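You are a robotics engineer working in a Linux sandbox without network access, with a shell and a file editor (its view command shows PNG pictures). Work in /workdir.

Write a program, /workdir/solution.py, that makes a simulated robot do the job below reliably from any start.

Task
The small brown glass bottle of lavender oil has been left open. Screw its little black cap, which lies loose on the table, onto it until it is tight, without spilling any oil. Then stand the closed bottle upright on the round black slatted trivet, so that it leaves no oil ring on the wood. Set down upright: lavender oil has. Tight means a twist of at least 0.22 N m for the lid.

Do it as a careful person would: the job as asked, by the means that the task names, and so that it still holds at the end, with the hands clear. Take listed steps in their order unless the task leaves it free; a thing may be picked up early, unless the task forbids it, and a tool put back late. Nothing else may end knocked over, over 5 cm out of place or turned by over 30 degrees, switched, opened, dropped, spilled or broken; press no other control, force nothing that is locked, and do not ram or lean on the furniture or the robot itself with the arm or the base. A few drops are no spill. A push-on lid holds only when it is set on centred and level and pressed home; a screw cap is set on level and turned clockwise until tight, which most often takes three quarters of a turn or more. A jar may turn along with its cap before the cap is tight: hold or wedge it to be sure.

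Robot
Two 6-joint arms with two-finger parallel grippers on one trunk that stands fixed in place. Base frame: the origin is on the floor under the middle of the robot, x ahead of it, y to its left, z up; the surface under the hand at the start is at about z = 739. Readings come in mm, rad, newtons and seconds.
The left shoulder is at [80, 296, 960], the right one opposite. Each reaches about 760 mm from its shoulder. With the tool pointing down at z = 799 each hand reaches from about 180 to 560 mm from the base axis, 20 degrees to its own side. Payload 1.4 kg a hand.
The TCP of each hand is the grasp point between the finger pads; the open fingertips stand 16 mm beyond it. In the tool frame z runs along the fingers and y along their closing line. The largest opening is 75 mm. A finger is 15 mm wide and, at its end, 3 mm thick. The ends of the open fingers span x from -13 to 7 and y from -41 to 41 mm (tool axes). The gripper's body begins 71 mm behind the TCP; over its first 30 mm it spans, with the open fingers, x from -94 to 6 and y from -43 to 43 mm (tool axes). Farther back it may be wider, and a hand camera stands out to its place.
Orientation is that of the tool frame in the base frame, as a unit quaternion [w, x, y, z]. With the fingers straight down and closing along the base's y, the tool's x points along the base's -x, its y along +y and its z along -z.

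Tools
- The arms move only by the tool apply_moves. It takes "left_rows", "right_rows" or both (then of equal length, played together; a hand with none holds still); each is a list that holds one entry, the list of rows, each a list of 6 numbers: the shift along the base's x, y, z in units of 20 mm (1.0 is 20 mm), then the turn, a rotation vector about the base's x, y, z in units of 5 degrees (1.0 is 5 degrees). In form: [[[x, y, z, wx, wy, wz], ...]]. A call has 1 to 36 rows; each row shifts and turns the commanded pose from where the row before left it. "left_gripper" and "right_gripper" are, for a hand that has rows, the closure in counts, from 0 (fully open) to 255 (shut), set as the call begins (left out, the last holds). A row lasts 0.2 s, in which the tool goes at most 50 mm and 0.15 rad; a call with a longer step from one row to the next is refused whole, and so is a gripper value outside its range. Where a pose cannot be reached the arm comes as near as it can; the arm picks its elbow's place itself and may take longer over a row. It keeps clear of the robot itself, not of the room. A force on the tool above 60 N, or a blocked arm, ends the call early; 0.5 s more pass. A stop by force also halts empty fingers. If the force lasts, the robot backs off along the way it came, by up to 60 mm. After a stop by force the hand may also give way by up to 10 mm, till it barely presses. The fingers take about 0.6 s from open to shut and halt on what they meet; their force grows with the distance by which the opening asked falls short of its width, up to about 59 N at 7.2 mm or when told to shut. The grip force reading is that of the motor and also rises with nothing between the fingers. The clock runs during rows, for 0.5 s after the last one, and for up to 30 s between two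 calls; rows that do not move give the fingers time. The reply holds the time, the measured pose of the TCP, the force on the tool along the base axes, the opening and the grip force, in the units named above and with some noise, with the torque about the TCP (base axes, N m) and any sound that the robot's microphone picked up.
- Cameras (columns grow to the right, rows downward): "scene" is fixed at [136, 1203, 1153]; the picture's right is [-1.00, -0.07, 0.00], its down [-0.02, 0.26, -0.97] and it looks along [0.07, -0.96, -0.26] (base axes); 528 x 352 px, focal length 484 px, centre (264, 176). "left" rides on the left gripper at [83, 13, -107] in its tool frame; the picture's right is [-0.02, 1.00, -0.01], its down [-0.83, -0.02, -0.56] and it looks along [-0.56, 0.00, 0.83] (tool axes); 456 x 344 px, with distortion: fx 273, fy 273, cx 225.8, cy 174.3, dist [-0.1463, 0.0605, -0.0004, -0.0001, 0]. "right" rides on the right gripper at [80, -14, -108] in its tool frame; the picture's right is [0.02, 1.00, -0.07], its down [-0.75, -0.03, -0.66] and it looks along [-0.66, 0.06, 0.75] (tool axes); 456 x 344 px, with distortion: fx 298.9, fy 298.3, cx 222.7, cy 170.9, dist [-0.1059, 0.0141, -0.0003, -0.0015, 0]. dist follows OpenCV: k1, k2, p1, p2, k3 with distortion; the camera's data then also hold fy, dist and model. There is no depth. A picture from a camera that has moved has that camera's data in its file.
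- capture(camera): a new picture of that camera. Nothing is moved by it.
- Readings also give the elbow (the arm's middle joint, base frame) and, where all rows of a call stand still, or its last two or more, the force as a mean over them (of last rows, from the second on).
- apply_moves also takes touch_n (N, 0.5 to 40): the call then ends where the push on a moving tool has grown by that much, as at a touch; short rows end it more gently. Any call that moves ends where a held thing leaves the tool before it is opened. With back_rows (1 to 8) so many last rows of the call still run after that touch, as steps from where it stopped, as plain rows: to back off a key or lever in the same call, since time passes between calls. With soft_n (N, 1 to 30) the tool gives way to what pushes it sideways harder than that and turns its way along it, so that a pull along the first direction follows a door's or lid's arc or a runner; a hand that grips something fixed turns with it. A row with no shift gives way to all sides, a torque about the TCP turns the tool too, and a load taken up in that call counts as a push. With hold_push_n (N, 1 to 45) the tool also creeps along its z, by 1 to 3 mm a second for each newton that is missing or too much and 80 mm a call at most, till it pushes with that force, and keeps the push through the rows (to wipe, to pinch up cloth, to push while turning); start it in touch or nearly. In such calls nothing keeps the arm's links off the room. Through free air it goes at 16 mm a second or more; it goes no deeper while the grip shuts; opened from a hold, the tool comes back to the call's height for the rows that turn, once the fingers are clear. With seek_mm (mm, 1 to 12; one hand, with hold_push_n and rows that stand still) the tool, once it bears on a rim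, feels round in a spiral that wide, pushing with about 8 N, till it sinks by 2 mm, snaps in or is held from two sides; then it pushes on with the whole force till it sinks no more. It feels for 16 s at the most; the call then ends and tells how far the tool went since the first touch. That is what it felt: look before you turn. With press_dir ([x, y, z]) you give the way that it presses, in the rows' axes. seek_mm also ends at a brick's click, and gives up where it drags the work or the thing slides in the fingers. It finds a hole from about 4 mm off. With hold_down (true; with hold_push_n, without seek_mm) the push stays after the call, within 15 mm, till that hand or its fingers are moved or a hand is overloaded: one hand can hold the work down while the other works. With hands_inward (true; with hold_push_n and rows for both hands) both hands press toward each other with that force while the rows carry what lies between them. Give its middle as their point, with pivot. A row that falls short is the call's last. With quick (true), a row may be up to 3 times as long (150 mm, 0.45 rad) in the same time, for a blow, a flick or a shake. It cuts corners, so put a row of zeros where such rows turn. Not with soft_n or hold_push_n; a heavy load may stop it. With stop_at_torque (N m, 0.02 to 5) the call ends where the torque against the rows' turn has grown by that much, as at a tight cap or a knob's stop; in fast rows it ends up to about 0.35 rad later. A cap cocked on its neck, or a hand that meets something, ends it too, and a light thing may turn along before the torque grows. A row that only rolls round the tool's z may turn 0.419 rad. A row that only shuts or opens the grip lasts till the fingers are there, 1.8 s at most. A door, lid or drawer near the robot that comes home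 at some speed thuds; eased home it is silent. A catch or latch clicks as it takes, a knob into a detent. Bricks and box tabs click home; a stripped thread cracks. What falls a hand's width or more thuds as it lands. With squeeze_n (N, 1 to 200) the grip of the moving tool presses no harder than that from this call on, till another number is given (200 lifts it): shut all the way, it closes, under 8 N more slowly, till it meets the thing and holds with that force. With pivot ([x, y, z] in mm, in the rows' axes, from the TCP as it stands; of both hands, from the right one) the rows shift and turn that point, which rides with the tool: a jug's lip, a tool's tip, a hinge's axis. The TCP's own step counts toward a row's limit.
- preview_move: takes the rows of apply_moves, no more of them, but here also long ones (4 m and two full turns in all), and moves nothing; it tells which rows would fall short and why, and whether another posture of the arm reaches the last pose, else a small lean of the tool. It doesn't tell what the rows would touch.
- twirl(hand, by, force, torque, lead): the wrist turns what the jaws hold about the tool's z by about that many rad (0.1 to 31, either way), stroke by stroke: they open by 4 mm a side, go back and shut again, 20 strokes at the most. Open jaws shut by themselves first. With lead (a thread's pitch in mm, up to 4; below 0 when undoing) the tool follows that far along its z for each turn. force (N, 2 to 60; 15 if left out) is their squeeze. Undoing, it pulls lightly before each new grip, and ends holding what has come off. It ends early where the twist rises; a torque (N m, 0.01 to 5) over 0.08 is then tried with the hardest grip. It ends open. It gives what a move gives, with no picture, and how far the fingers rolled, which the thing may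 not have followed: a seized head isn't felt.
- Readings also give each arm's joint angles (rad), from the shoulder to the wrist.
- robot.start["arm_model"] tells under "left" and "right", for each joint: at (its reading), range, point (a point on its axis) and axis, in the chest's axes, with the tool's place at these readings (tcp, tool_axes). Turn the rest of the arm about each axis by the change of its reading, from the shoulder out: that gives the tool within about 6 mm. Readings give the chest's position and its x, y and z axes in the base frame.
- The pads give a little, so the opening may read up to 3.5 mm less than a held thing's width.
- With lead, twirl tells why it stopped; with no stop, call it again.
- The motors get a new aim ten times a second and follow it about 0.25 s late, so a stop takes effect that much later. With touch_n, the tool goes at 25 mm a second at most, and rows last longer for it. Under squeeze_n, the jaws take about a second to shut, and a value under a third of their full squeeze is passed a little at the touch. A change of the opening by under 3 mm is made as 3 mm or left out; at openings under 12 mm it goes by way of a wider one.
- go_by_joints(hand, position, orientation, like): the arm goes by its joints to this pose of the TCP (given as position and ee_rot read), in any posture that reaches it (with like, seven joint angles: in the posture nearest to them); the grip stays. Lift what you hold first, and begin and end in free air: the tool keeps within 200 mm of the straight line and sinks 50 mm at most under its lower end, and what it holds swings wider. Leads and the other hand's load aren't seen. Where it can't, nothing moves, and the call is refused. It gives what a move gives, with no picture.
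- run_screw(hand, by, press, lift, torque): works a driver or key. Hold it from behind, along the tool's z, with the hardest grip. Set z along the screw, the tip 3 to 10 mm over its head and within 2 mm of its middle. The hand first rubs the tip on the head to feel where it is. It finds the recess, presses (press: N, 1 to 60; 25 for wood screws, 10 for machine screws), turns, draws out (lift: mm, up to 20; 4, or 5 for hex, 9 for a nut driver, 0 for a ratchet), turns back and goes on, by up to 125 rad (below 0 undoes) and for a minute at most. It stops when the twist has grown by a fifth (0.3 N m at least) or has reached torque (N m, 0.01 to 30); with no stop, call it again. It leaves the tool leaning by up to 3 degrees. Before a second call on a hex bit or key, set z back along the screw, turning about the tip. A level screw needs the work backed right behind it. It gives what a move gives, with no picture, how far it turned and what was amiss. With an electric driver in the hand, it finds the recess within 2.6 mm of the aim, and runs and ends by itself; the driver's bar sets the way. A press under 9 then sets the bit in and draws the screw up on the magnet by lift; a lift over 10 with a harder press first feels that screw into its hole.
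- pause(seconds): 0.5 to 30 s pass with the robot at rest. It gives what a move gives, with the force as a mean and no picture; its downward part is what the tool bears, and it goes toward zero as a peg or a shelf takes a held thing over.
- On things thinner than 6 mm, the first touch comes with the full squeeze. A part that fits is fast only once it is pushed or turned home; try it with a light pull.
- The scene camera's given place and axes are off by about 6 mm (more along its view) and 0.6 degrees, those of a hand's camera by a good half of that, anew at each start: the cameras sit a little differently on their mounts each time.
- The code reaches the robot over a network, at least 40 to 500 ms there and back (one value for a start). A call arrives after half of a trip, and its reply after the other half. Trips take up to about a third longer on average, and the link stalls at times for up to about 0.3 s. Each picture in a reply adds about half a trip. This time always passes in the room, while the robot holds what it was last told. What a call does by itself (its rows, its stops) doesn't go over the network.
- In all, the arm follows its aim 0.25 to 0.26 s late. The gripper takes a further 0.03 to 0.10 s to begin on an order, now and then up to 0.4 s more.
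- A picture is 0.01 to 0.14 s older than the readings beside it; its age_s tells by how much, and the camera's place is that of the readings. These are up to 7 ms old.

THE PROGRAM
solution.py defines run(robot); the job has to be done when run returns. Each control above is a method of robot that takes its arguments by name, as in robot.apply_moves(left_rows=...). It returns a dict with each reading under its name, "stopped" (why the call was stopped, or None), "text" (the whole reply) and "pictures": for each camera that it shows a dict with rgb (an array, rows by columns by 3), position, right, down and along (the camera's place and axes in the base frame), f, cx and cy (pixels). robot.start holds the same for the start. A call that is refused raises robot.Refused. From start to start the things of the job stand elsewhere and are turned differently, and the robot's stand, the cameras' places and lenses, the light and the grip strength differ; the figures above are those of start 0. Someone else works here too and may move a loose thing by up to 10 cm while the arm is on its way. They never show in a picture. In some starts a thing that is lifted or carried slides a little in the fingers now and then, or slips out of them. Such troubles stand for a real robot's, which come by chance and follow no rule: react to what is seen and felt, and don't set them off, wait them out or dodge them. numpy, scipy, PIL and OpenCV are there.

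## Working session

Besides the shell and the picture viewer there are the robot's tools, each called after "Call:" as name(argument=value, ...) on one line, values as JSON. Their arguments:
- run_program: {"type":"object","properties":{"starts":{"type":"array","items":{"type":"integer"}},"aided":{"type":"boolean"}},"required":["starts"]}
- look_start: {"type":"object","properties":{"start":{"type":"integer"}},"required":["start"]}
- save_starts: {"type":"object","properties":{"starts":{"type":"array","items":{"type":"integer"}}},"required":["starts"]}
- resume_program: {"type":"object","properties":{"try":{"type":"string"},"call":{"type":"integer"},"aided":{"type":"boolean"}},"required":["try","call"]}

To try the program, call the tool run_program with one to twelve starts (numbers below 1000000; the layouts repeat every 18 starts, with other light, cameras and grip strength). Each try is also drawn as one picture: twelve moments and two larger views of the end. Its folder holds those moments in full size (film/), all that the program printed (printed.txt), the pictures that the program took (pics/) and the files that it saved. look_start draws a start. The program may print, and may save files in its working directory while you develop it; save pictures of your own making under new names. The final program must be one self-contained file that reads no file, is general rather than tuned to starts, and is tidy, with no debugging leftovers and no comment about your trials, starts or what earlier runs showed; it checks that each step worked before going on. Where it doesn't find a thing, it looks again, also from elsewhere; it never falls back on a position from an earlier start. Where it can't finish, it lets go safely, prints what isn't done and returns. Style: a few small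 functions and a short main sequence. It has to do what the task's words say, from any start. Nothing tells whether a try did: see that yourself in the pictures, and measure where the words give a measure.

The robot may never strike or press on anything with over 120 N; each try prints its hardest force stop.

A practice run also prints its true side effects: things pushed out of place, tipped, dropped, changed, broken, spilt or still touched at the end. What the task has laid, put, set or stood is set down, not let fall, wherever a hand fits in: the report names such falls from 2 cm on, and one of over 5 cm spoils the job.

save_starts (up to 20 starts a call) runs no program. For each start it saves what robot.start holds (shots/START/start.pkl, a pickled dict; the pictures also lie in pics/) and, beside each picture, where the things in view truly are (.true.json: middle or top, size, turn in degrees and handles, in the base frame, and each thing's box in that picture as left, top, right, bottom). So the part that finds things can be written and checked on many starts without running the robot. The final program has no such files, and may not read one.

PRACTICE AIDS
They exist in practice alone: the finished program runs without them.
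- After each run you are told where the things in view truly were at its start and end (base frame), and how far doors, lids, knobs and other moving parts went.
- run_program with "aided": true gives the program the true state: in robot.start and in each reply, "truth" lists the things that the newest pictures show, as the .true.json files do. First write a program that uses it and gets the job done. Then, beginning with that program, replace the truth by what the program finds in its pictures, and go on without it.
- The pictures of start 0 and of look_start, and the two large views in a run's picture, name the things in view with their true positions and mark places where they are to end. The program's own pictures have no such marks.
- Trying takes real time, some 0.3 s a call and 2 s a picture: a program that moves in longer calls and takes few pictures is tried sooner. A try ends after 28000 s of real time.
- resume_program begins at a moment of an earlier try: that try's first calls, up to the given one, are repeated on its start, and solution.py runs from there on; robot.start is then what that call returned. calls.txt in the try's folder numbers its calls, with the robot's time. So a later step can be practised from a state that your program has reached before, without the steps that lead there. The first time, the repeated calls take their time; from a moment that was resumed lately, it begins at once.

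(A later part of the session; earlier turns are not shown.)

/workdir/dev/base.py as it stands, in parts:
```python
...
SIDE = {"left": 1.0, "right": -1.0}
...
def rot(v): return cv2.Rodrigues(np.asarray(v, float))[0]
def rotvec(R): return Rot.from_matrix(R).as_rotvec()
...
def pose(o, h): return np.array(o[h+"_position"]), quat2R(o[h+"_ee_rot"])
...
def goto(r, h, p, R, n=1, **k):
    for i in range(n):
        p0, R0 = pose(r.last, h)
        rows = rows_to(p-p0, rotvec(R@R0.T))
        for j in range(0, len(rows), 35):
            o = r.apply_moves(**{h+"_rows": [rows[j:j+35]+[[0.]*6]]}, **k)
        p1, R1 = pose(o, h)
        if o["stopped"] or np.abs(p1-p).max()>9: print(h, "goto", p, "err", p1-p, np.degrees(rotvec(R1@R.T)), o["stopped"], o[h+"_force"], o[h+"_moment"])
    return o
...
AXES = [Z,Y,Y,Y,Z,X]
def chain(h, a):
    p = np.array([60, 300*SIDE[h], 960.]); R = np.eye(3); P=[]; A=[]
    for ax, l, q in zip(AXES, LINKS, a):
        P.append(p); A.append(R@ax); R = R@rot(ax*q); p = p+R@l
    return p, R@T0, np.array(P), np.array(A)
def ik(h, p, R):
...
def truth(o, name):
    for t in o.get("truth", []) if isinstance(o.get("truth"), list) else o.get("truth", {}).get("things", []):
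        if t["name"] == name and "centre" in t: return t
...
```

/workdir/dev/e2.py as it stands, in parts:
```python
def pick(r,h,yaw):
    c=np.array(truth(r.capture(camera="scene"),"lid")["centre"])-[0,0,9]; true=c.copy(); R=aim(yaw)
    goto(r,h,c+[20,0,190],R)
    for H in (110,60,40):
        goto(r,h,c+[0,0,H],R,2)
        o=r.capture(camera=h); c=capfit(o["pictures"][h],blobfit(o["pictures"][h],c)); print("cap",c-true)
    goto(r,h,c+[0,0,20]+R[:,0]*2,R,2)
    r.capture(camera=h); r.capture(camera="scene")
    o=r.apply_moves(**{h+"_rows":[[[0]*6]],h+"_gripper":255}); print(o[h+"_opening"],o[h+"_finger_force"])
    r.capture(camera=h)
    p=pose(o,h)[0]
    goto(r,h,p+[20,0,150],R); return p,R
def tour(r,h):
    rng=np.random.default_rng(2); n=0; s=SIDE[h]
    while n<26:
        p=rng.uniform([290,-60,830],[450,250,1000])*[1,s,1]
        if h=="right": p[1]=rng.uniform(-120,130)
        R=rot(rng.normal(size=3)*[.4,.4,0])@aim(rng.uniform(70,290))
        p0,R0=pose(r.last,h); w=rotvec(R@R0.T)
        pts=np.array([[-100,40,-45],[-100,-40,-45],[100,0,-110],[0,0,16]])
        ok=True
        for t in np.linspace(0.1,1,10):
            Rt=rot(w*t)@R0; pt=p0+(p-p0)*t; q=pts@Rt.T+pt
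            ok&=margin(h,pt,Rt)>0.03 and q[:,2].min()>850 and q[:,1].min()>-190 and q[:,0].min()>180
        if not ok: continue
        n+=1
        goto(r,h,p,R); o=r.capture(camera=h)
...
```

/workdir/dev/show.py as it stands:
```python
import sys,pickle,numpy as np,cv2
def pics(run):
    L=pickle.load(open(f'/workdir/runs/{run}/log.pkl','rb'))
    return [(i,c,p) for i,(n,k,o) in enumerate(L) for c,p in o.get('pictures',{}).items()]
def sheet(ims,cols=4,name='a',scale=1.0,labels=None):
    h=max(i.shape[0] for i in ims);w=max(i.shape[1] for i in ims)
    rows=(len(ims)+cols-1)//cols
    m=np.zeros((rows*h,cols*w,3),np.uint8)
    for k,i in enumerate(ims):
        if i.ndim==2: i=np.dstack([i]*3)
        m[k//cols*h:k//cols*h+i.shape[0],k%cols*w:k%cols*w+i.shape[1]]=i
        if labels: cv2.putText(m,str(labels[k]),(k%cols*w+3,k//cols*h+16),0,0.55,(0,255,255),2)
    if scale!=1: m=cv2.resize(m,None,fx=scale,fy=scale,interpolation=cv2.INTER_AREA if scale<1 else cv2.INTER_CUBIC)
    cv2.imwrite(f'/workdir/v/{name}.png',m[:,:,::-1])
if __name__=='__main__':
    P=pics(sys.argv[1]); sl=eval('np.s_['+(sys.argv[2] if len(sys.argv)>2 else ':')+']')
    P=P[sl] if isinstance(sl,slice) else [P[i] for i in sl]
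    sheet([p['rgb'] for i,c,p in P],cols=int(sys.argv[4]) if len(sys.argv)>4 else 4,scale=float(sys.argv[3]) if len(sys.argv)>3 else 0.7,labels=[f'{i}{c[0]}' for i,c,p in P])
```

```bash
cd /workdir && cat > dev/tfit.py <<'EOF'
from camtrue import *
def load(run):
    L=pickle.load(open(f'/workdir/runs/{run}/log.pkl','rb')); D={'left':[],'right':[]}
    for n,k,o in L:
        if 'left_position' in o: last=o
        if n!='capture' or k['camera']=='scene': continue
        h=k['camera']; t=truth(o,'lid')
        if t and t['centre'][2]>800 and last[h+'_opening']<30:
            tp,tR=pose(last,h); D[h].append((ik(h,tp,tR),np.array(t['centre']),t,last,o['pictures'][h]))
    return D
def grav(h,a):
    p,R,P,A=chain(h,a); w=P[5]
    M=[(1,1.0,(P[1]+P[2])/2),(2,0.8,P[2]*.45+P[3]*.55),(3,0.4,(P[3]+P[4])/2+A[4]*50),(4,0.4,w+R[:,2]*5),(5,0.7,w+R[:,2]*80+R[:,0]*5)]
    return np.array([sum(m*9.81e-3*np.cross(c-P[j],-Z)@A[j] for i,m,c in M if i>=j) for j in range(6)])
if __name__=='__main__':
  for run in sys.argv[1:]:
    D=load(run)
    for h in D:
        G=np.array([grav(h,d[0]) for d in D[h]])
        for mode in (0,1,2):
            def f(x):
                r=[]
                for (a,c,t,_,_),g in zip(D[h],G):
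                    p,R,_,_=chain(h,a+np.radians(x[:6]+(mode>0)*x[9:15]*g+(mode>1)*x[15:21]*np.tanh(g/.05))); r.append(p+R@x[6:9]-c)
                return np.r_[np.concatenate(r),x/30]
            r=least_squares(f,np.zeros(21)); e=r.fun[:-21].reshape(-1,3)
            print(h,len(e),mode,r.x,e.std(0))
        print(G.mean(0),G.std(0)); print(e.round(1).T)
EOF
cd dev; python3 tfit.py 006_start21; python3 show.py 006_start21 4,5,6,7,8,9,10,11,39,40,41,42 0.65
```

```text
left 26 0 [ 0.42  0.18  0.09  0.17 -0.15 -0.13  2.11 -0.15  8.62  0.    0.    0.    0.    0.    0.    0.    0.    0.    0.    0.    0.  ] [1.04 1.54 1.  ]
left 26 1 [  0.37   0.72  -1.26   0.44  -0.14   0.08   1.89   0.1    8.47  -0.    -0.02   0.16   0.59  -0.47 -20.86   0.     0.     0.     0.     0.     0.  ] [0.78 1.41 0.72]
left 26 2 [ 0.38  0.4  -0.65  0.43 -0.14  0.07  1.84  0.05  8.24 -0.   -0.02  0.17  0.46 -1.39  0.44  0.    0.4  -0.65  0.08  0.26 -2.21] [0.78 1.32 0.78]
[0.   7.24 5.11 0.47 0.04 0.  ] [0.   2.04 0.39 0.35 0.23 0.01]
[[ 0.1  1.1  0.6 -0.1  0.2 -1.4 -1.3 -0.7  0.4 -1.1  0.6 -0.8 -0.7 -0.7 -0.6 -1.3  0.9 -0.4 -0.6 -0.6  1.6 -0.7  0.3 -0.5 -0.8 -1.1]
 [ 1.2 -0.3  1.4  2.2 -1.2 -1.8  2.4 -2.   1.3  0.8  1.6 -0.9  0.2 -1.  -1.2 -1.7 -0.2  0.7 -1.  -0.2  0.5  0.1  0.9 -1.2  2.9 -0.1]
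 [-0.2  0.6 -0.6 -0.8  0.2  1.3 -1.4  0.5 -0.7  0.5 -0.2  0.5 -0.3  0.1  0.3 -0.1  0.9  0.2 -0.1  1.3  0.8 -1.3 -1.2  0.3 -1.6  0. ]]
right 26 0 [-1.95  1.37 -1.42  3.28  1.04 -1.63 14.49 -2.12 10.61  0.    0.    0.    0.    0.    0.    0.    0.    0.    0.    0.    0.  ] [2.32 2.89 2.72]
right 26 1 [ -1.72   5.1   -6.48   4.05   0.51  -1.8   14.97  -2.36   8.     0.    -0.27   0.67   0.82  -2.79 -43.19   0.     0.     0.     0.     0.     0.  ] [1.04 2.57 1.23]
right 26 2 [-1.71  2.51 -3.28  3.88  0.58 -2.04 14.72 -2.64  7.84  0.   -0.27  0.71  0.7  -4.31  1.68 -0.    2.53 -3.28  0.15  0.44 -5.4 ] [1.06 2.45 1.3 ]
[ 0.    8.44  5.15  0.48 -0.03 -0.  ] [0.   1.54 0.3  0.32 0.19 0.01]
[[ 0.2 -0.9 -1.1 -1.8 -0.9 -2.8 -1.2  0.7  1.8 -0.2 -0.  -0.7 -0.1 -1.  -0.8  0.2  2.6 -1.1  0.4 -1.  -0.6  0.2  0.1 -0.4 -0.7  0.4]
 [-0.6 -4.3  3.2  1.  -2.3  1.6  3.2  3.  -1.7  0.9 -4.8  0.7 -0.8 -4.4  1.9 -3.1 -2.6  0.4  2.1 -0.5  2.6  0.1  1.7 -1.9  3.6  0.9]
 [ 1.2 -0.7 -1.8 -1.3 -1.3 -1.  -1.1 -0.8 -0.1 -0.5  0.2  0.4  2.4 -1.7  1.8 -2.1 -0.6 -0.4  0.2  2.1  0.6 -0.2  1.   2.6  1.4 -0.7]]
```

View /workdir/v/a.png

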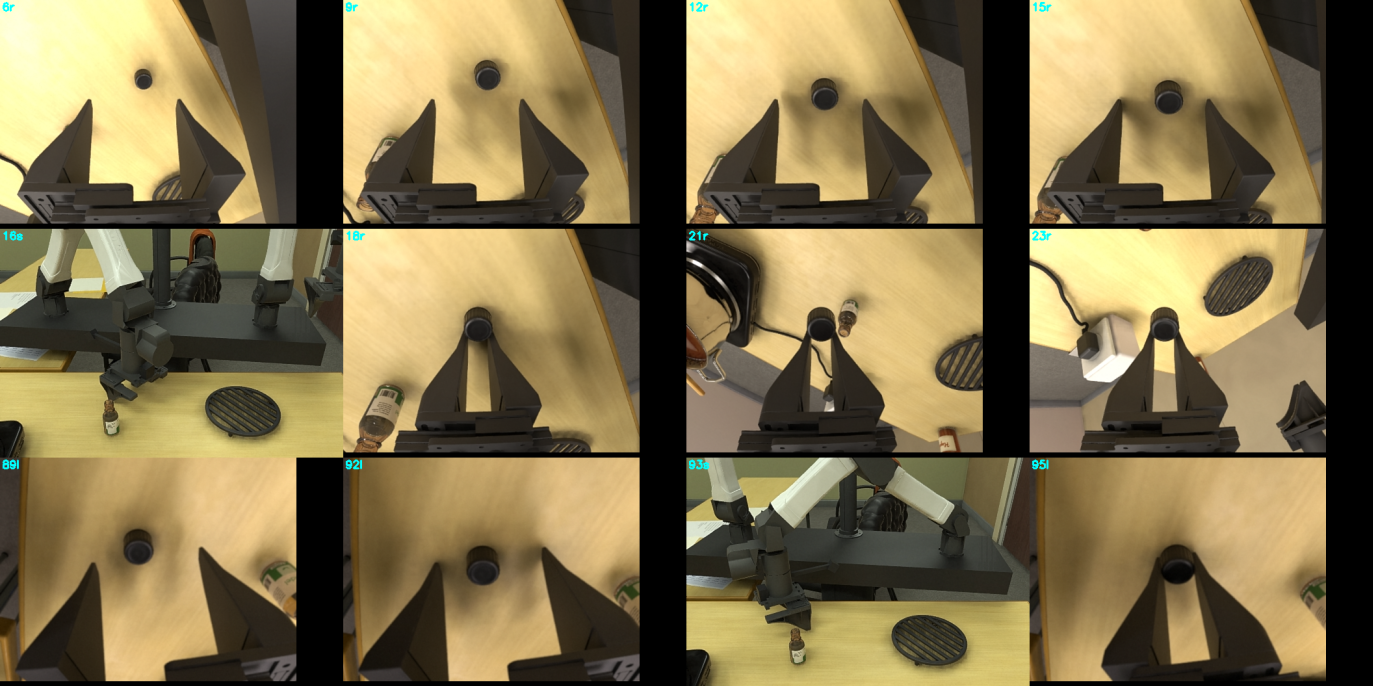

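```bash
cd /workdir && cat > dev/tfit2.py <<'EOF'
from tfit import *
def load2(run):
    L=pickle.load(open(f'/workdir/runs/{run}/log.pkl','rb')); D={'left':[],'right':[]}; last=None
    for n,k,o in L:
        if 'left_position' in o: prev=last; last=o
        if n!='capture' or k['camera']=='scene': continue
        h=k['camera']; t=truth(o,'lid')
        if t and t['centre'][2]>800 and last[h+'_opening']<30:
            tp,tR=pose(last,h); pp,pR=pose(prev,h); a=ik(h,tp,tR); b=ik(h,tp+.1*(pp-tp),rot(.1*rotvec(pR@tR.T))@tR)
            D[h].append((a,np.array(t['centre']),t,last,np.tanh((a-b)/.004)))
    return D
def feats(h,d,off):
    a,c,t,last,dirn=d; p,R,P,A=chain(h,a); q=p+R@off; J=np.cross(A,q-P)*np.pi/180; g=grav(h,a); F={}
    tau=np.cross(A,p-P)@np.array(last[h+'_force'])/1000+A@np.array(last[h+'_moment'])
    for j in range(6):
        F[f'off{j}']=J[j]; F[f'gain{j}']=J[j]*a[j]; F[f'dir{j}']=J[j]*dirn[j]; F[f'tau{j}']=J[j]*tau[j]
        if 0<j<5: F[f'sag{j}']=J[j]*g[j]
        for m in (1,2): F[f'sin{m}_{j}']=J[j]*np.sin(m*a[j]);F[f'cos{m}_{j}']=J[j]*np.cos(m*a[j])
    for j in (3,4): F[f'sgn{j}']=J[j]*np.tanh(g[j]/.03)
    for i,n in enumerate('xyz'):
        F['tool'+n]=R[:,i]; F['base'+n]=np.eye(3)[i]; F['baserot'+n]=np.cross(np.eye(3)[i],q-P[0])*np.pi/180
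    Rl=np.eye(3)
    for j in range(5):
        Rl=Rl@rot(AXES[j]*a[j])
        for i,n in enumerate('xyz'): F[f'l{j}{n}']=Rl[:,i]; F[f'lr{j}{n}']=np.cross(Rl[:,i],q-P[j+1])*np.pi/180
    return F,c-p
if __name__=='__main__':
 for run in sys.argv[1:]:
  D=load2(run)
  for h in D:
    if len(D[h])<10: continue
    FF=[feats(h,d,np.array([5,0,9.])) for d in D[h]]; y=np.concatenate([f[1] for f in FF]); F={k:np.concatenate([f[0][k] for f in FF]) for k in FF[0][0]}
    S=['toolx','tooly','toolz']+[f'off{j}' for j in range(5)]
    def sol(S):
        A=np.array([F[k] for k in S]).T; x=np.linalg.lstsq(A,y,rcond=1e-6)[0]; return x,(y-A@x).std()
    print(run,h,sol(S)[1])
    for it in range(7):
        c=sorted((sol(S+[k])[1],k) for k in F if k not in S); S.append(c[0][1]); print('  ',[(k,round(float(e),2)) for e,k in c[:5]])
    print({k:round(float(v),2) for k,v in zip(S,sol(S)[0])})
EOF
cd dev; python3 tfit2.py 006_start21
```

```text
006_start21 left 1.2420236498353603
   [('basex', 0.87), ('dir0', 0.99), ('gain0', 0.99), ('sin1_0', 0.99), ('cos2_0', 1.0)]
   [('dir0', 0.71), ('l3x', 0.74), ('baseroty', 0.74), ('sag4', 0.75), ('gain4', 0.75)]
   [('sag3', 0.56), ('baseroty', 0.57), ('l3x', 0.59), ('sag4', 0.59), ('gain4', 0.59)]
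   [('baseroty', 0.42), ('baserotx', 0.46), ('sag1', 0.53), ('sin2_1', 0.53), ('sag4', 0.53)]
   [('sgn3', 0.39), ('sin1_3', 0.4), ('lr3x', 0.4), ('cos2_3', 0.4), ('dir4', 0.4)]
   [('lr3x', 0.37), ('dir4', 0.37), ('sin2_3', 0.37), ('cos2_0', 0.38), ('l0x', 0.38)]
   [('dir4', 0.35), ('cos2_0', 0.35), ('cos1_0', 0.36), ('gain0', 0.36), ('dir3', 0.36)]
{'toolx': 1.48, 'tooly': -0.08, 'toolz': 7.9, 'off0': 0.1, 'off1': 0.91, 'off2': 0.29, 'off3': 0.28, 'off4': -0.16, 'basex': 3.08, 'dir0': -0.15, 'sag3': 0.42, 'baseroty': -0.91, 'sgn3': 0.13, 'lr3x': 0.16, 'dir4': -0.07}
006_start21 right 2.7155176775380894
   [('basex', 1.17), ('sag2', 2.11), ('sag3', 2.18), ('l0x', 2.19), ('sin2_2', 2.19)]
   [('sag3', 0.97), ('dir0', 1.01), ('sgn3', 1.02), ('l0z', 1.08), ('basez', 1.08)]
   [('dir0', 0.81), ('cos1_3', 0.88), ('tau0', 0.88), ('gain3', 0.89), ('cos2_3', 0.89)]
   [('cos1_3', 0.69), ('gain3', 0.7), ('cos2_3', 0.7), ('basez', 0.7), ('l0z', 0.7)]
   [('baserotx', 0.63), ('baseroty', 0.64), ('lr1z', 0.66), ('sag2', 0.67), ('lr2x', 0.67)]
   [('sag2', 0.59), ('lr1z', 0.6), ('lr2x', 0.61), ('sin1_0', 0.61), ('l0x', 0.61)]
   [('lr1z', 0.57), ('lr2x', 0.57), ('lr3x', 0.58), ('lr2z', 0.58), ('cos2_5', 0.58)]
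{'toolx': 13.99, 'tooly': -3.57, 'toolz': 6.87, 'off0': 0.03, 'off1': -0.12, 'off2': 1.93, 'off3': 4.47, 'off4': 1.75, 'basex': 18.97, 'sag3': 2.3, 'dir0': -0.13, 'cos1_3': -2.09, 'baserotx': -0.73, 'sag2': -0.28, 'lr1z': -0.47}
```

```bash
cd /workdir && cat > dev/tfit3.py <<'EOF'
from tfit2 import *
PR={'toolx':30,'tooly':30,'toolz':30,'basex':10,'basey':10,'basez':10,'baserotx':1,'baseroty':1,'off0':2,'off1':2,'off2':2,'off3':2,'off4':2,'dir0':.3,'dir4':.3,'dir5':.3,'sgn3':.3,'sgn4':.3,'sag1':.2,'sag2':.2,'sag3':1,'sag4':1}
print(' '*20,' '.join(f'{k[-6:]:>6}' for k in PR))
for run in sys.argv[1:]:
  D=load2(run)
  for h in D:
    if len(D[h])<10: continue
    off=np.array([5,0,9.])
    for it in range(2):
        FF=[feats(h,d,off) for d in D[h]]; y=np.concatenate([f[1] for f in FF]); F={k:np.concatenate([f[0][k] for f in FF]) for k in FF[0][0]}
        def sol(PR):
            A=np.array([F[k] for k in PR]).T; x=np.linalg.solve(A.T@A/.16+np.diag([1/v**2 for v in PR.values()]),A.T@y/.16); return x,(y-A@x).std()
        x,e=sol(PR); off=x[:3]
    print(f'{run:14}{h:6}',' '.join(f'{v:6.2f}' for v in x),round(e,2),[(k,round(float(e),2)) for e,k in sorted((sol({**PR,k:5})[1],k) for k in F if k not in PR)[:3]])
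EOF
cd dev; python3 tfit3.py 006_start21; cd ..; sed -i 's/c+\[0,0,20\]+R\[:,0\]\*2/c+[0,0,19]+R[:,0]*5/; s/while n<26/while n<36/; s/; print("cap",c-true)//' dev/e2.py; sed -i 's/np.abs(p1-p).max()>9/np.abs(p1-p).max()>30/' dev/base.py; cat dev/base.py dev/vis0.py dev/e2.py > solution.py
```

```text
                      toolx  tooly  toolz  basex  basey  basez serotx seroty   off0   off1   off2   off3   off4   dir0   dir4   dir5   sgn3   sgn4   sag1   sag2   sag3   sag4
006_start21   left     1.47   0.05   8.44   3.64   0.41  -0.50  -0.12  -1.16  -0.00   0.72   0.57   0.25  -0.16  -0.14  -0.05   0.08   0.10   0.05   0.02  -0.03   0.54   0.32 0.35 [('lr3x', 0.33), ('tau2', 0.34), ('sin1_3', 0.34)]
006_start21   right   13.86  -3.70   7.51  19.50  -1.25  -8.28  -0.32  -0.27  -0.13  -0.43   0.30   5.44   1.61  -0.14   0.03   0.20   0.00  -0.03   0.04  -0.21   0.97   0.61 0.57 [('sin1_0', 0.52), ('gain0', 0.53), ('cos2_0', 0.53)]
```

Call:
run_program(starts=[39,57,75], aided=true)

```text
start 39: the program ran to its end; ended at 274 s after 194 calls; force stops 0; side effects: none; picture: runs/007_start39/film.png
truly, at the start (base frame, mm): lavender oil bottle middle [392.0, -47.0, 776.0], turned -150.0 degrees; trivet top [301.0, 231.0, 754.0], turned -135.0 degrees; lid middle [251.0, -67.0, 745.0], turned 63.0 degrees; trivet middle [301.0, 231.0, 745.0], turned -135.0 degrees; wooden spoon middle [598.0, -272.0, 899.0], turned -139.0 degrees; small cooking pot middle [555.0, -283.0, 848.0], turned 97.0 degrees; double hot plate cord middle [562.0, -44.0, 746.0]; double hot plate plug middle [588.0, 77.0, 789.0], turned 7.0 degrees; screw cap middle [295.0, -558.0, 1019.0], turned 17.0 degrees; glass water bottle middle [295.0, -558.0, 881.0],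 turned 17.0 degrees; double hot plate middle [591.0, -422.0, 769.0], turned 104.0 degrees
truly, at the end (base frame, mm): lavender oil bottle middle [392.0, -47.0, 776.0], turned -150.0 degrees; trivet top [301.0, 231.0, 754.0], turned -135.0 degrees; screw cap middle [295.0, -558.0, 1019.0], turned 17.0 degrees; lid middle [235.0, -85.0, 745.0], turned 65.0 degrees; glass water bottle middle [295.0, -558.0, 881.0], turned 17.0 degrees; wooden spoon middle [598.0, -272.0, 899.0], turned -139.0 degrees; small cooking pot middle [555.0, -283.0, 848.0], turned 97.0 degrees; trivet middle [301.0, 231.0, 745.0], turned -135.0 degrees; double hot plate cord middle [562.0, -44.0, 746.0]; spray bottle middle [456.0, -633.0, 778.0], turned 45.0 degrees; double hot plate plug middle [588.0, 77.0, 789.0], turned 7.0 degrees; double hot plate middle [591.0, -422.0, 769.0], turned 104.0 degrees; wooden spoon middle [651.0, -531.0, 899.0], turned -145.0 degrees; glass jar middle [381.0, -709.0, 802.0], turned 46.0 degrees; wide cooking pot middle [626.0, -560.0, 848.0], turned 97.0 degrees
truly, parts that move: spray button slides from 0 (shut) to 5 (open) mm: -0 at the start, -0 to -0 on the way, -0 at the end; right heat knob turns from 0 (shut) to 130 (open) degrees: 0 at the start, 0 to 0 on the way, 0 at the end
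22.4 56.8
22.8 57.3

start 57: the program ran to its end; ended at 336 s after 194 calls; force stops 0; side effects: none; picture: runs/007_start57/film.png
truly, at the start (base frame, mm): lavender oil bottle middle [392.0, -47.0, 776.0], turned -150.0 degrees; trivet top [301.0, 231.0, 754.0], turned -135.0 degrees; trivet middle [301.0, 231.0, 745.0], turned -135.0 degrees; lid middle [251.0, -67.0, 745.0], turned 63.0 degrees; wooden spoon middle [598.0, -272.0, 899.0], turned -139.0 degrees; small cooking pot middle [555.0, -283.0, 848.0], turned 97.0 degrees; double hot plate cord middle [562.0, -44.0, 746.0]; jar lid middle [516.0, 508.0, 857.0], turned 44.0 degrees; jam jar middle [516.0, 508.0, 798.0], turned 44.0 degrees
truly, at the end (base frame, mm): lavender oil bottle middle [392.0, -47.0, 776.0], turned -150.0 degrees; trivet top [301.0, 231.0, 754.0], turned -135.0 degrees; lid middle [254.0, -66.0, 745.0], turned 61.0 degrees; glass water bottle middle [295.0, -558.0, 881.0], turned 17.0 degrees; wooden spoon middle [598.0, -272.0, 899.0], turned -139.0 degrees; small cooking pot middle [555.0, -283.0, 848.0], turned 97.0 degrees; spray button middle [456.0, -633.0, 828.0], slid to -0.0 (shut 0.0, open 5.0); double hot plate cord middle [562.0, -44.0, 746.0]; trivet middle [301.0, 231.0, 745.0], turned -135.0 degrees; spray bottle middle [456.0, -633.0, 778.0], turned 45.0 degrees; double hot plate plug middle [588.0, 77.0, 789.0], turned 7.0 degrees; double hot plate middle [591.0, -422.0, 769.0], turned 104.0 degrees; wooden spoon middle [651.0, -531.0, 899.0], turned -145.0 degrees; glass jar middle [381.0, -709.0, 802.0], turned 46.0 degrees; wide cooking pot middle [626.0, -560.0, 848.0], turned 97.0 degrees
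truly, parts that move: right heat knob turns from 0 (shut) to 130 (open) degrees: 0 at the start, 0 to 0 on the way, 0 at the end; spray button slides from 0 (shut) to 5 (open) mm: -0 at the start, -0 to -0 on the way, -0 at the end
22.5 56.9
22.8 56.9

start 75: the program ran to its end; ended at 315 s after 194 calls; force stops 0; side effects: none; picture: runs/007_start75/film.png
truly, at the start (base frame, mm): lavender oil bottle middle [392.0, -47.0, 776.0], turned -150.0 degrees; trivet top [301.0, 231.0, 754.0], turned -135.0 degrees; trivet middle [301.0, 231.0, 745.0], turned -135.0 degrees; lid middle [251.0, -67.0, 745.0], turned 63.0 degrees; wooden spoon middle [598.0, -272.0, 899.0], turned -139.0 degrees; small cooking pot middle [555.0, -283.0, 848.0], turned 97.0 degrees; double hot plate cord middle [562.0, -44.0, 746.0]; jam jar middle [516.0, 508.0, 798.0], turned 44.0 degrees
truly, at the end (base frame, mm): lavender oil bottle middle [392.0, -47.0, 776.0], turned -150.0 degrees; trivet top [301.0, 231.0, 754.0], turned -135.0 degrees; glass water bottle middle [295.0, -558.0, 881.0], turned 17.0 degrees; lid middle [361.0, -527.0, 748.0], turned 5.0 degrees; wooden spoon middle [598.0, -272.0, 899.0], turned -139.0 degrees; small cooking pot middle [555.0, -283.0, 848.0], turned 97.0 degrees; spray button middle [456.0, -633.0, 828.0], slid to -0.0 (shut 0.0, open 5.0); trivet middle [301.0, 231.0, 745.0], turned -135.0 degrees; plant oils leaflet middle [22.0, -430.0, 737.0], its own corners [[116.0, -533.0, 737.0], [136.0, -349.0, 736.0], [-73.0, -327.0, 737.0], [-93.0, -510.0, 737.0]], 100% lying open; spray bottle middle [456.0, -633.0, 778.0], turned 45.0 degrees; double hot plate middle [591.0, -422.0, 769.0], turned 104.0 degrees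; wooden spoon middle [651.0, -531.0, 899.0], turned -145.0 degrees; glass jar middle [381.0, -709.0, 802.0], turned 46.0 degrees; wide cooking pot middle [626.0, -560.0, 848.0], turned 97.0 degrees; lemon print napkin middle [19.0, -631.0, 737.0], its own corners [[79.0, -757.0, 737.0], [140.0, -561.0, 737.0], [-42.0, -505.0, 737.0], [-102.0, -700.0, 737.0]], 100% lying open
truly, parts that move: right heat knob turns from 0 (shut) to 130 (open) degrees: 0 at the start, 0 to 0 on the way, 0 at the end; spray button slides from 0 (shut) to 5 (open) mm: -0 at the start, -0 to -0 on the way, -0 at the end
22.4 56.9
left goto [ 294. -401. 1165.] err [ -11.9  580.4 -131.7] [-0.63  0.06 40.75] None [-3.4, 2.5, -2.3] [-0.04, -0.04, -0.05]
left goto [ 274. -401. 1085.] err [  5.6 556.8 -51.9] [-0.47 -0.15 38.79] None [-3.1, 1.4, -2.3] [-0.04, -0.01, -0.03]
left goto [ 274. -401. 1085.] err [  6.6 545.2 -52.4] [-0.63 -0.2  37.98] None [-3.2, 1.5, -2.7] [-0.06, 0.01, -0.04]
left goto [  74.1  -143.88  696.85] err [112.8  154.28 182.15] [-0.41 -0.04 20.45] None [-1.1, 2.2, 0.5] [0.01, 0.01, -0.03]
left goto [  74.1  -143.88  696.85] err [112.8  154.28 182.15] [-0.41 -0.04 20.45] None [-0.8, 4.0, 0.0] [0.01, -0.01, -0.02]
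left goto [  40.78 -119.32  669.28] err [146.12 129.72 209.72] [-0.41 -0.04 20.45] None [-0.8, 2.7, 0.0] [-0.02, 0.06, -0.03]
left goto [  40.78 -119.32  669.28] err [146.12 129.72 209.72] [-0.41 -0.04 20.45] None [-0.6, 2.3, 1.5] [0.04, 0.04, -0.05]
left goto [  26.99 -153.13  673.96] err [159.91 163.53 205.04] [-0.41 -0.04 20.45] None [-0.4, 1.6, 0.0] [0.01, 0.05, -0.02]
left goto [  26.99 -153.13  673.96] err [159.91 163.53 205.04] [-0.41 -0.04 20.45] None [-0.5, 2.7, 0.6] [-0.01, 0.02, -0.03]
0.0 43.7
left goto [ 207.5    9.4 1079.1] err [ -8.1   0.6 -65.5] [0.   0.26 0.08] None [-2.5, 3.6, -3.6] [0.0, 0.01, 0.01]
```

```bash
cd /workdir/dev; python3 tfit3.py 006_start21 007_start39 007_start57 007_start75; python3 - <<'EOF'
from camtrue import *
for run in ('007_start75','007_start39'):
  L=pickle.load(open(f'/workdir/runs/{run}/log.pkl','rb')); prev=None
  for i,(n,k,o) in enumerate(L):
    if 'left_position' in o: last=o
    ex=[l for l in o['text'].split('\n') if not l.startswith(('left','right','time','chest','taken'))]
    if ex and i<110: print(i,ex)
    if n=='capture' and k['camera']!='scene':
        h=k['camera'];t=truth(o,'lid')
        if t and last[h+'_opening']<30 and last[h+'_opening']>5:
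            p,R=pose(last,h)
            if run=='007_start75': print(i,last['time'],last[h+'_opening'],R.T@(t['centre']-p),t['tilt'])
EOF
```

```text
                      toolx  tooly  toolz  basex  basey  basez serotx seroty   off0   off1   off2   off3   off4   dir0   dir4   dir5   sgn3   sgn4   sag1   sag2   sag3   sag4
006_start21   left     1.47   0.05   8.44   3.64   0.41  -0.50  -0.12  -1.16  -0.00   0.72   0.57   0.25  -0.16  -0.14  -0.05   0.08   0.10   0.05   0.02  -0.03   0.54   0.32 0.35 [('lr3x', 0.33), ('tau2', 0.34), ('sin1_3', 0.34)]
006_start21   right   13.86  -3.70   7.51  19.50  -1.25  -8.28  -0.32  -0.27  -0.13  -0.43   0.30   5.44   1.61  -0.14   0.03   0.20   0.00  -0.03   0.04  -0.21   0.97   0.61 0.57 [('sin1_0', 0.52), ('gain0', 0.53), ('cos2_0', 0.53)]
007_start39   left    -2.81   0.11   7.68   2.94   0.98   0.61  -0.10  -1.20  -0.05   0.80   0.48  -0.07  -0.19  -0.16  -0.02  -0.10   0.12   0.11   0.01   0.00   0.65   0.92 0.37 [('dir1', 0.35), ('gain2', 0.35), ('sin1_2', 0.35)]
007_start39   right    3.54  -2.98   7.42  17.35  -2.74  -7.58   0.36  -1.54  -0.07   2.01  -0.55   5.41   1.46  -0.13   0.00   0.07  -0.07  -0.05  -0.01  -0.16   1.19   0.67 0.76 [('gain3', 0.69), ('sin1_3', 0.71), ('lr1z', 0.72)]
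007_start57   left     0.65   0.05   5.99   3.85   0.18  -2.37  -0.05  -1.04  -0.02   0.05   0.57   0.34  -0.09  -0.13  -0.02   0.02   0.12   0.10   0.06  -0.00   0.22  -0.10 0.39 [('tau1', 0.36), ('dir1', 0.36), ('l4y', 0.36)]
007_start57   right    2.80  -2.83   7.24  18.43  -2.37  -8.61   0.33  -1.44  -0.02   1.45  -0.06   5.62   1.51  -0.15   0.05   0.09  -0.13   0.02   0.01  -0.24   1.29   0.84 0.81 [('gain3', 0.73), ('sin1_3', 0.75), ('l0x', 0.76)]
007_start75   left   -45.39  -0.11 -121.30 -139.10 -384.34 -16.70 100.04 117.11  -7.00 -104.14 -72.66 -64.10 -20.71  -1.12  -2.61  -2.48   0.33 -12.01  -4.38  11.53 -25.99   9.44 30.42 [('l2x', 12.69), ('l2z', 15.12), ('sin1_2', 15.47)]
007_start75   right    5.06  -3.11   6.66  17.70  -1.51  -8.83   0.18  -1.06  -0.25   1.12  -0.25   5.52   1.61  -0.12   0.04   0.08  -0.01  -0.04   0.01  -0.18   0.95   0.06 0.73 [('gain3', 0.66), ('sin1_3', 0.68), ('lr1z', 0.69)]
18 16.5 22.4 [ 14.73 -19.73   8.51] 0
21 20.8 22.4 [ 11.95 -13.56  13.53] 18
23 23.1 22.4 [14.55 -9.78  7.24] 30
25 26.1 22.4 [  1.62 -15.78   7.55] 16
27 29.3 22.4 [13.26 -8.87  2.88] 26
29 31.7 22.4 [ 14.34 -11.77  12.87] 24
31 33.7 22.4 [  7.96 -18.08  15.16] 23
33 37.3 22.4 [22.52 -8.2   6.69] 31
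35 41.7 22.4 [ -2.57 -14.74  11.72] 20
37 44.1 22.4 [-5.58 -7.13 11.57] 8
39 46.9 22.4 [ -1.72 -10.21  14.23] 29
41 49.9 22.4 [ 2.14 -0.87  1.09] 37
43 52.7 22.4 [  3.32 -16.69   9.28] 30
45 55.5 22.4 [  5.94 -15.17  18.56] 37
47 57.7 22.4 [  7.35 -11.53   7.05] 12
49 60.1 22.4 [ 17.69 -18.35  19.06] 34
51 63.0 22.4 [  7.87 -17.77  17.49] 33
53 65.8 22.4 [ 14.74 -12.43   7.18] 21
55 68.0 22.4 [  8.74 -15.36  12.3 ] 13
57 71.3 22.4 [-9.29 -9.2  11.25] 32
59 74.3 22.4 [  5.43 -17.16  24.38] 55
61 78.3 22.4 [ 20.24 -16.19  16.39] 27
63 81.2 22.4 [ 5.12 -8.25  3.71] 33
65 83.4 22.4 [ 2.85 -9.82  7.95] 26
67 87.4 22.4 [ 20.21 -12.24  13.83] 14
69 89.8 22.4 [26.98 -5.27  6.57] 25
71 92.6 22.4 [16.02 -8.35  8.04] 11
73 96.6 22.4 [ -0.82 -16.74  12.33] 32
75 98.8 22.4 [  0.46 -13.86  10.99] 9
77 101.2 22.4 [-3.96 -9.78 15.25] 15
79 105.6 22.4 [ 15.37 -11.52  11.39] 12
81 108.4 22.4 [26.13 -5.77 12.09] 25
83 111.0 22.4 [ 19.6  -11.54  11.94] 6
85 113.0 22.4 [24.71 -9.1  10.  ] 8
87 118.0 22.4 [ -8.1  -14.52  13.28] 10
89 120.9 22.4 [ 10.1  -23.62  23.42] 65
91 124.5 22.4 [  4.36 -10.62   6.44] 7
```

```bash
cd /workdir/dev; python3 - <<'EOF'
from camtrue import *
L=pickle.load(open(f'/workdir/runs/007_start75/log.pkl','rb'))
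for i,(n,k,o) in list(enumerate(L))[88:99]:
    if 'time' in o: print(i,n,o['time'],len(k.get('right_rows',[[]])[0]),o['stopped'],o['right_position'],o['right_opening'],o['right_finger_force'],[l for l in o['text'].split('\n') if not l.startswith(('left_','right_','time','chest','taken','right joints'))])
EOF
```

```text
88 apply_moves 120.9 10 None [364.3, -79.0, 964.3] 22.4 57.4 []
90 apply_moves 124.5 14 None [408.9, -89.5, 872.3] 22.4 56.9 []
92 apply_moves 126.7 7 None [281.8, -50.9, 929.2] 22.4 57.0 []
93 apply_moves 129.1 9 None [248.5, -43.8, 859.3] 22.4 56.6 []
94 apply_moves 130.9 6 None [247.6, -46.0, 754.4] 22.4 57.3 []
95 apply_moves 131.9 2 None [247.5, -46.8, 754.2] 22.4 57.0 []
96 apply_moves 133.2 1 None [234.1, -38.4, 757.3] 74.4 0.0 []
97 apply_moves 135.6 9 None [282.5, -54.7, 944.0] 74.8 0.1 []
98 apply_moves 139.2 15 None [280.5, -381.4, 993.0] 74.8 0.0 []
```

View /workdir/runs/007_start75/film.png

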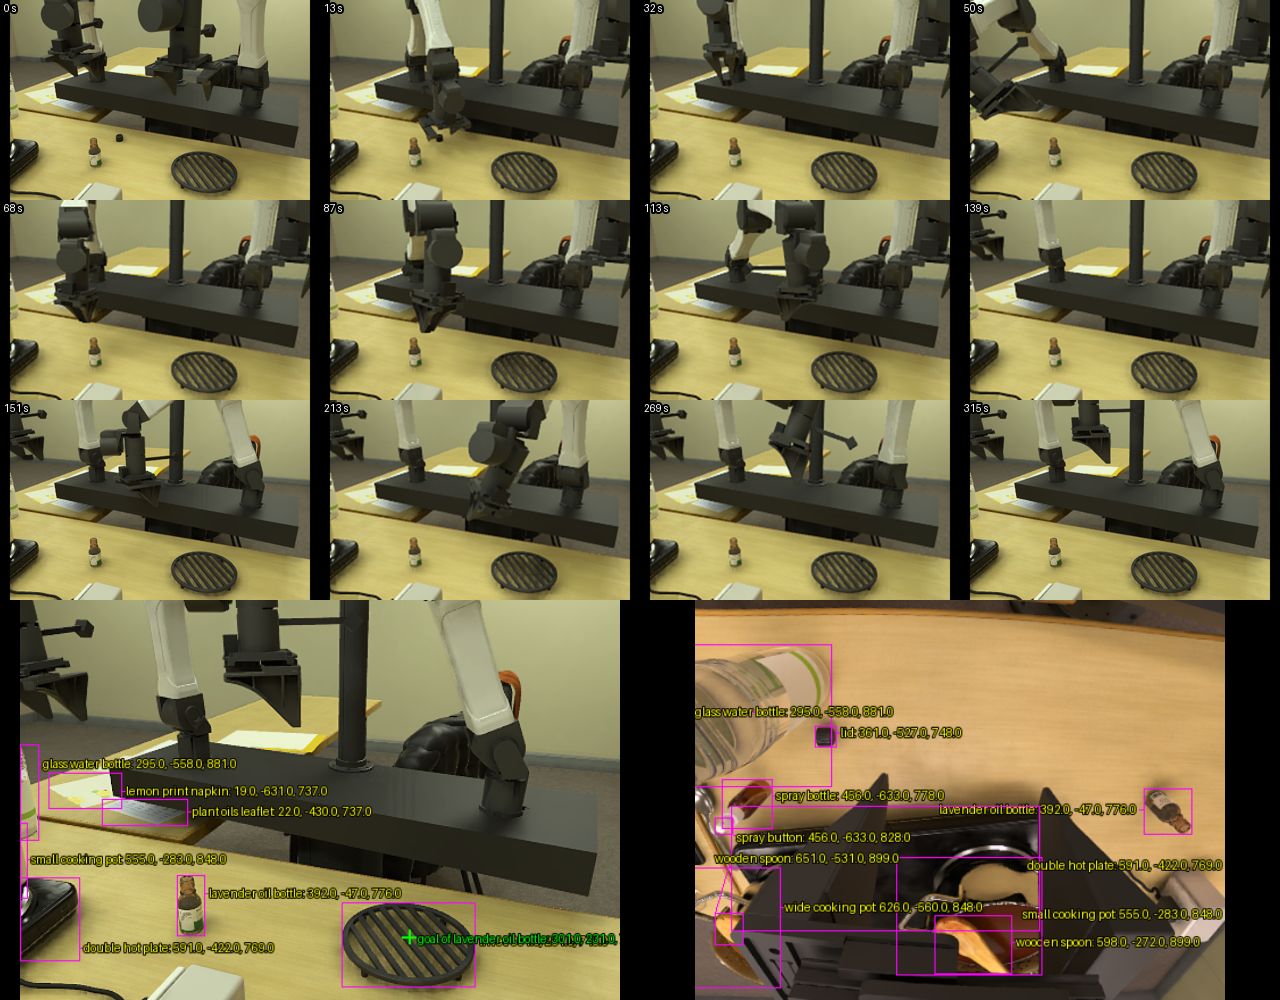

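```bash
cd /workdir/dev; cat > stiff.py <<'EOF'
from tfit import *
for run in sys.argv[1:]:
  L=pickle.load(open(f'/workdir/runs/{run}/log.pkl','rb'))
  for h in SIDE:
    cp,cR=pose(L[0][2],h); E=[];T=[];Dn=[];G=[]
    for n,k,o in L[1:]:
        if h+'_rows' not in k: continue
        for row in k[h+'_rows'][0]:
            if any(row): pa=ik(h,cp,cR)
            cp=cp+np.array(row[:3])*20; cR=rot(np.radians(5*np.array(row[3:])))@cR
        p,R=pose(o,h); a=ik(h,p,R); ac=ik(h,cp,cR)
        if np.abs(cp-p).max()>25: print('break',o['time'],cp-p); break
        if p[2]<800: continue
        _,_,P,A=chain(h,a)
        T.append(np.cross(A,p-P)@np.array(o[h+'_force'])/1000+A@np.array(o[h+'_moment'])); E.append(a-ac); Dn.append(ac-pa);G.append(grav(h,a))
    E=np.array(E);T=np.array(T);Dn=np.array(Dn);G=np.array(G); print(run,h,len(E))
    for j in range(6):
        k,b=np.polyfit(E[:,j],T[:,j],1); big=np.abs(Dn[:,j])>0.01
        A=np.c_[np.sign(Dn[big,j]),np.ones(big.sum()),G[big,j]-G[big,j].mean()]; x=np.linalg.lstsq(A,np.degrees(E[big,j]),rcond=1e-2)[0]
        print('  j',j,'K %.1f b %.2f res %.2f'%(k,b,(T[:,j]-k*E[:,j]-b).std()),'dead,bias,grav deg',x,'res %.2f'%(np.degrees(E[big,j])-A@x).std())
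EOF
python3 stiff.py 007_start39 007_start57
```

```text
007_start39 left 44
  j 0 K 9.9 b 0.09 res 0.57 dead,bias,grav deg [-0.2  -0.11  0.  ] res 0.19
  j 1 K -27.9 b 0.35 res 0.48 dead,bias,grav deg [-0.61  0.37 -0.01] res 0.55
  j 2 K 29.8 b 0.25 res 1.32 dead,bias,grav deg [-0.58 -0.07 -0.19] res 1.23
  j 3 K -27.6 b 0.10 res 1.06 dead,bias,grav deg [-0.47 -0.19  0.25] res 0.79
  j 4 K -2.8 b 0.02 res 0.18 dead,bias,grav deg [-0.29  0.15  0.29] res 0.17
  j 5 K 3.7 b -0.00 res 0.15 dead,bias,grav deg [-0.29 -0.46 -1.47] res 0.33
007_start39 right 44
  j 0 K 41.6 b -0.04 res 0.48 dead,bias,grav deg [-0.21  0.07  0.  ] res 0.18
  j 1 K -13.1 b 0.30 res 0.57 dead,bias,grav deg [-0.79  0.45  0.05] res 0.45
  j 2 K 46.7 b 0.19 res 1.14 dead,bias,grav deg [-0.47 -0.    0.14] res 0.69
  j 3 K -47.3 b -0.12 res 0.88 dead,bias,grav deg [-0.32 -0.33  0.08] res 0.45
  j 4 K 2.1 b -0.02 res 0.16 dead,bias,grav deg [-0.34 -0.05  0.51] res 0.16
  j 5 K 7.2 b 0.03 res 0.13 dead,bias,grav deg [-0.27 -0.08  0.  ] res 0.25
007_start57 left 45
  j 0 K 18.6 b -0.01 res 0.45 dead,bias,grav deg [-0.17  0.15  0.  ] res 0.25
  j 1 K -8.1 b 0.23 res 0.58 dead,bias,grav deg [-0.58 -0.27 -0.02] res 0.75
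  j 2 K 16.6 b 0.19 res 1.34 dead,bias,grav deg [-0.52  0.36 -0.51] res 1.43
  j 3 K -21.0 b 0.21 res 0.99 dead,bias,grav deg [-0.43  0.07  0.62] res 0.81
  j 4 K 2.4 b 0.02 res 0.15 dead,bias,grav deg [-0.39 -0.14  0.48] res 0.19
  j 5 K 1.9 b -0.04 res 0.14 dead,bias,grav deg [-0.38  0.03  0.42] res 0.32
007_start57 right 44
  j 0 K 37.9 b 0.03 res 0.50 dead,bias,grav deg [-0.22 -0.06  0.  ] res 0.17
  j 1 K -18.2 b 0.33 res 0.55 dead,bias,grav deg [-0.73  0.38  0.08] res 0.40
  j 2 K 47.9 b 0.61 res 1.25 dead,bias,grav deg [-0.36 -0.46 -0.49] res 0.68
  j 3 K -61.8 b 0.31 res 0.95 dead,bias,grav deg [-0.28  0.11  0.49] res 0.41
  j 4 K 0.8 b -0.03 res 0.15 dead,bias,grav deg [-0.28 -0.08  0.51] res 0.15
  j 5 K 1.0 b 0.02 res 0.14 dead,bias,grav deg [-0.25 -0.29  0.  ] res 0.23
```

```bash
cd /workdir/dev; python3 - <<'EOF'
from tfit import *
L=pickle.load(open(f'/workdir/runs/007_start39/log.pkl','rb'))
h='right'
cp,cR=pose(L[0][2],h)
for i,(n,k,o) in enumerate(L[:52]):
    if h+'_rows' not in k: continue
    pa=ik(h,cp,cR)
    for row in k[h+'_rows'][0]:
        if any(row): pa=ik(h,cp,cR)
        cp=cp+np.array(row[:3])*20; cR=rot(np.radians(5*np.array(row[3:])))@cR
    p,R=pose(o,h); a=ik(h,p,R); ac=ik(h,cp,cR)
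    print(i,(p-cp).round(1),np.degrees(a-ac).round(1),np.degrees(ac-pa).round(1),o[h+'_force'])
EOF
```

```text
3 [0.2 0.3 3.7] [-0.1 -0.8  0.1 -0.1  0.2  0.3] [ 2.   0.8  0.1 -0.9 -0.1 -4.1] [0.3, -0.4, 1.9]
4 [2.8 1.  3.3] [-0.2 -0.5 -0.2 -0.   0.  -0.5] [ 0.7  1.5  3.1 -4.4 -0.   0.6] [1.1, -0.5, 0.8]
5 [2.4 0.8 1.9] [-0.2 -0.1 -0.4  0.2 -0.  -0.4] [ 0.1 -0.5  0.6 -0.2  0.1  0.8] [1.0, -0.1, 0.9]
7 [ 1.  -2.5  1.6] [-0.3 -0.5  0.5 -0.  -0.1 -0.6] [ 0.7  3.9 -1.1 -3.   0.   0.7] [-1.8, -3.5, 1.0]
8 [ 1.2 -1.1  1.1] [-0.2 -0.3  0.1  0.  -0.1 -0.5] [ 0.1  0.4 -0.8  0.1  0.   0.2] [-1.6, -3.3, 1.7]
10 [3.8 2.  4.4] [-0.3 -0.4 -0.7  0.6 -0.  -0.6] [ 0.6  0.3  3.7 -3.9  0.   0.6] [0.6, 0.3, 1.8]
11 [2.7 1.2 3. ] [-0.2 -0.5 -0.1  0.  -0.1 -0.5] [ 0.1  0.2  0.8 -0.6 -0.   0.1] [-0.3, -0.4, 0.9]
13 [3.3 3.2 6. ] [-0.  -0.8 -0.6  0.6 -0.3  0. ] [-0.1  2.1  1.6 -3.7  0.1 -0.1] [0.1, 0.6, 5.0]
14 [3.9 5.2 8.8] [ 0.1 -1.1 -1.1  1.3 -0.3  0.5] [-0.2  0.3  0.5 -0.6  0.2 -0.6] [0.4, 0.8, 5.9]
17 [8.8 2.9 7.8] [-0.1 -0.9 -1.   0.8 -1.6 -0.1] [0. 0. 0. 0. 0. 0.] [2.5, 1.5, 5.9]
19 [-2.3 -1.4 -5. ] [ 0.4  0.6  0.6 -0.3 -0.5  0.3] [-0.4 -1.  -3.7  4.7  0.2 -0.4] [-0.4, 0.9, -3.8]
20 [-4.3 -2.  -6.7] [ 0.1  0.4  1.  -0.2  0.4 -0.5] [-1.  -0.2 -0.9 -0.5 -4.   3.6] [-1.3, -0.3, -1.5]
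22 [-0.4  0.7  1.2] [ 0.2 -1.   1.5 -1.4 -0.3  0.1] [-1.4  5.5 -7.9  3.1  6.1 -4.2] [-6.1, -2.5, -1.2]
24 [0.5 1.4 0.6] [-0.  -0.3  0.2 -0.5  0.3 -0.2] [ 0.9  0.9 -0.2  3.6 -1.2  6.2] [1.1, 0.4, 0.4]
26 [-0.6  0.7  0.2] [ 0.3 -0.8  1.1 -1.1 -0.6  0.5] [-0.6  1.5 -1.9  1.4  3.1 -6.4] [-5.2, -2.5, -1.5]
28 [-1.6  1.8 -2.7] [ 0.3  0.6 -0.2  0.2  0.3 -0.3] [-0.1 -4.7  3.2 -1.9 -4.2  3.9] [1.4, 2.5, 1.4]
30 [-1.5 -1.5 -1.8] [-0.1 -0.1  0.4 -0.1  0.3 -0.2] [ 1.4  2.7 -0.5 -0.7 -2.4  6.6] [-1.5, -3.3, 0.4]
32 [1.1 0.2 0.4] [ 0.1 -0.2  0.3 -0.5 -0.6  0.4] [ 0.2  2.3 -3.3  2.7  2.4 -6.1] [-3.4, -4.3, 0.2]
34 [-0.7  4.6 -4.3] [ 0.5  1.1 -0.3 -0.6  0.3 -0.2] [-0.1 -1.2  0.9  1.  -0.8  6.5] [2.2, 1.7, -0.2]
36 [-1.1  1.6  0.3] [ 0.4 -0.3  0.4 -0.5 -0.4 -0.5] [ -0.5   5.7 -11.3   8.1   0.6   4.8] [-6.2, -3.7, -2.6]
38 [ 1.1  1.2 -4.2] [-0.2  1.2 -0.8  0.3  0.4  0.5] [ 0.6 -1.   6.1 -4.5 -4.7 -3.8] [3.3, 2.6, 0.5]
40 [-0.2  0.5 -0.5] [ 0.3 -0.5  0.5 -0.7 -0.6 -0.1] [-1.2  3.5 -4.   2.4  6.3 -1.3] [-7.3, -1.1, -1.1]
42 [ 0.3  0.7 -6.1] [-0.   1.  -0.1 -0.5  0.2  0. ] [ 1.7 -2.   4.1 -5.8 -2.1 -2.5] [7.4, 3.1, -1.1]
44 [-1.2 -1.1  0.4] [-0.1 -0.6  0.6 -0.3  0.5 -0.3] [ 2.1  2.4 -3.9  6.3 -5.6  2.5] [-2.6, -5.6, -1.6]
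46 [1.5 2.1 1.2] [ 0.1 -0.3  0.  -0.5 -0.1  0.2] [-2.5  6.  -6.2  3.6  3.9 -5. ] [-3.6, -2.4, -0.7]
48 [-1.   1.4 -5.3] [ 0.1  1.1 -0.7  0.5  0.3  0.4] [ 3.4 -2.2  5.3 -8.6 -2.8 -0.6] [3.3, 3.7, -1.0]
50 [ -1.5   0.4 -10.3] [ 0.3  0.7  1.1 -1.  -0.4 -0.1] [-1.8 -0.2 -2.3  2.5  0.8  4.8] [-0.5, 0.2, -3.0]
```

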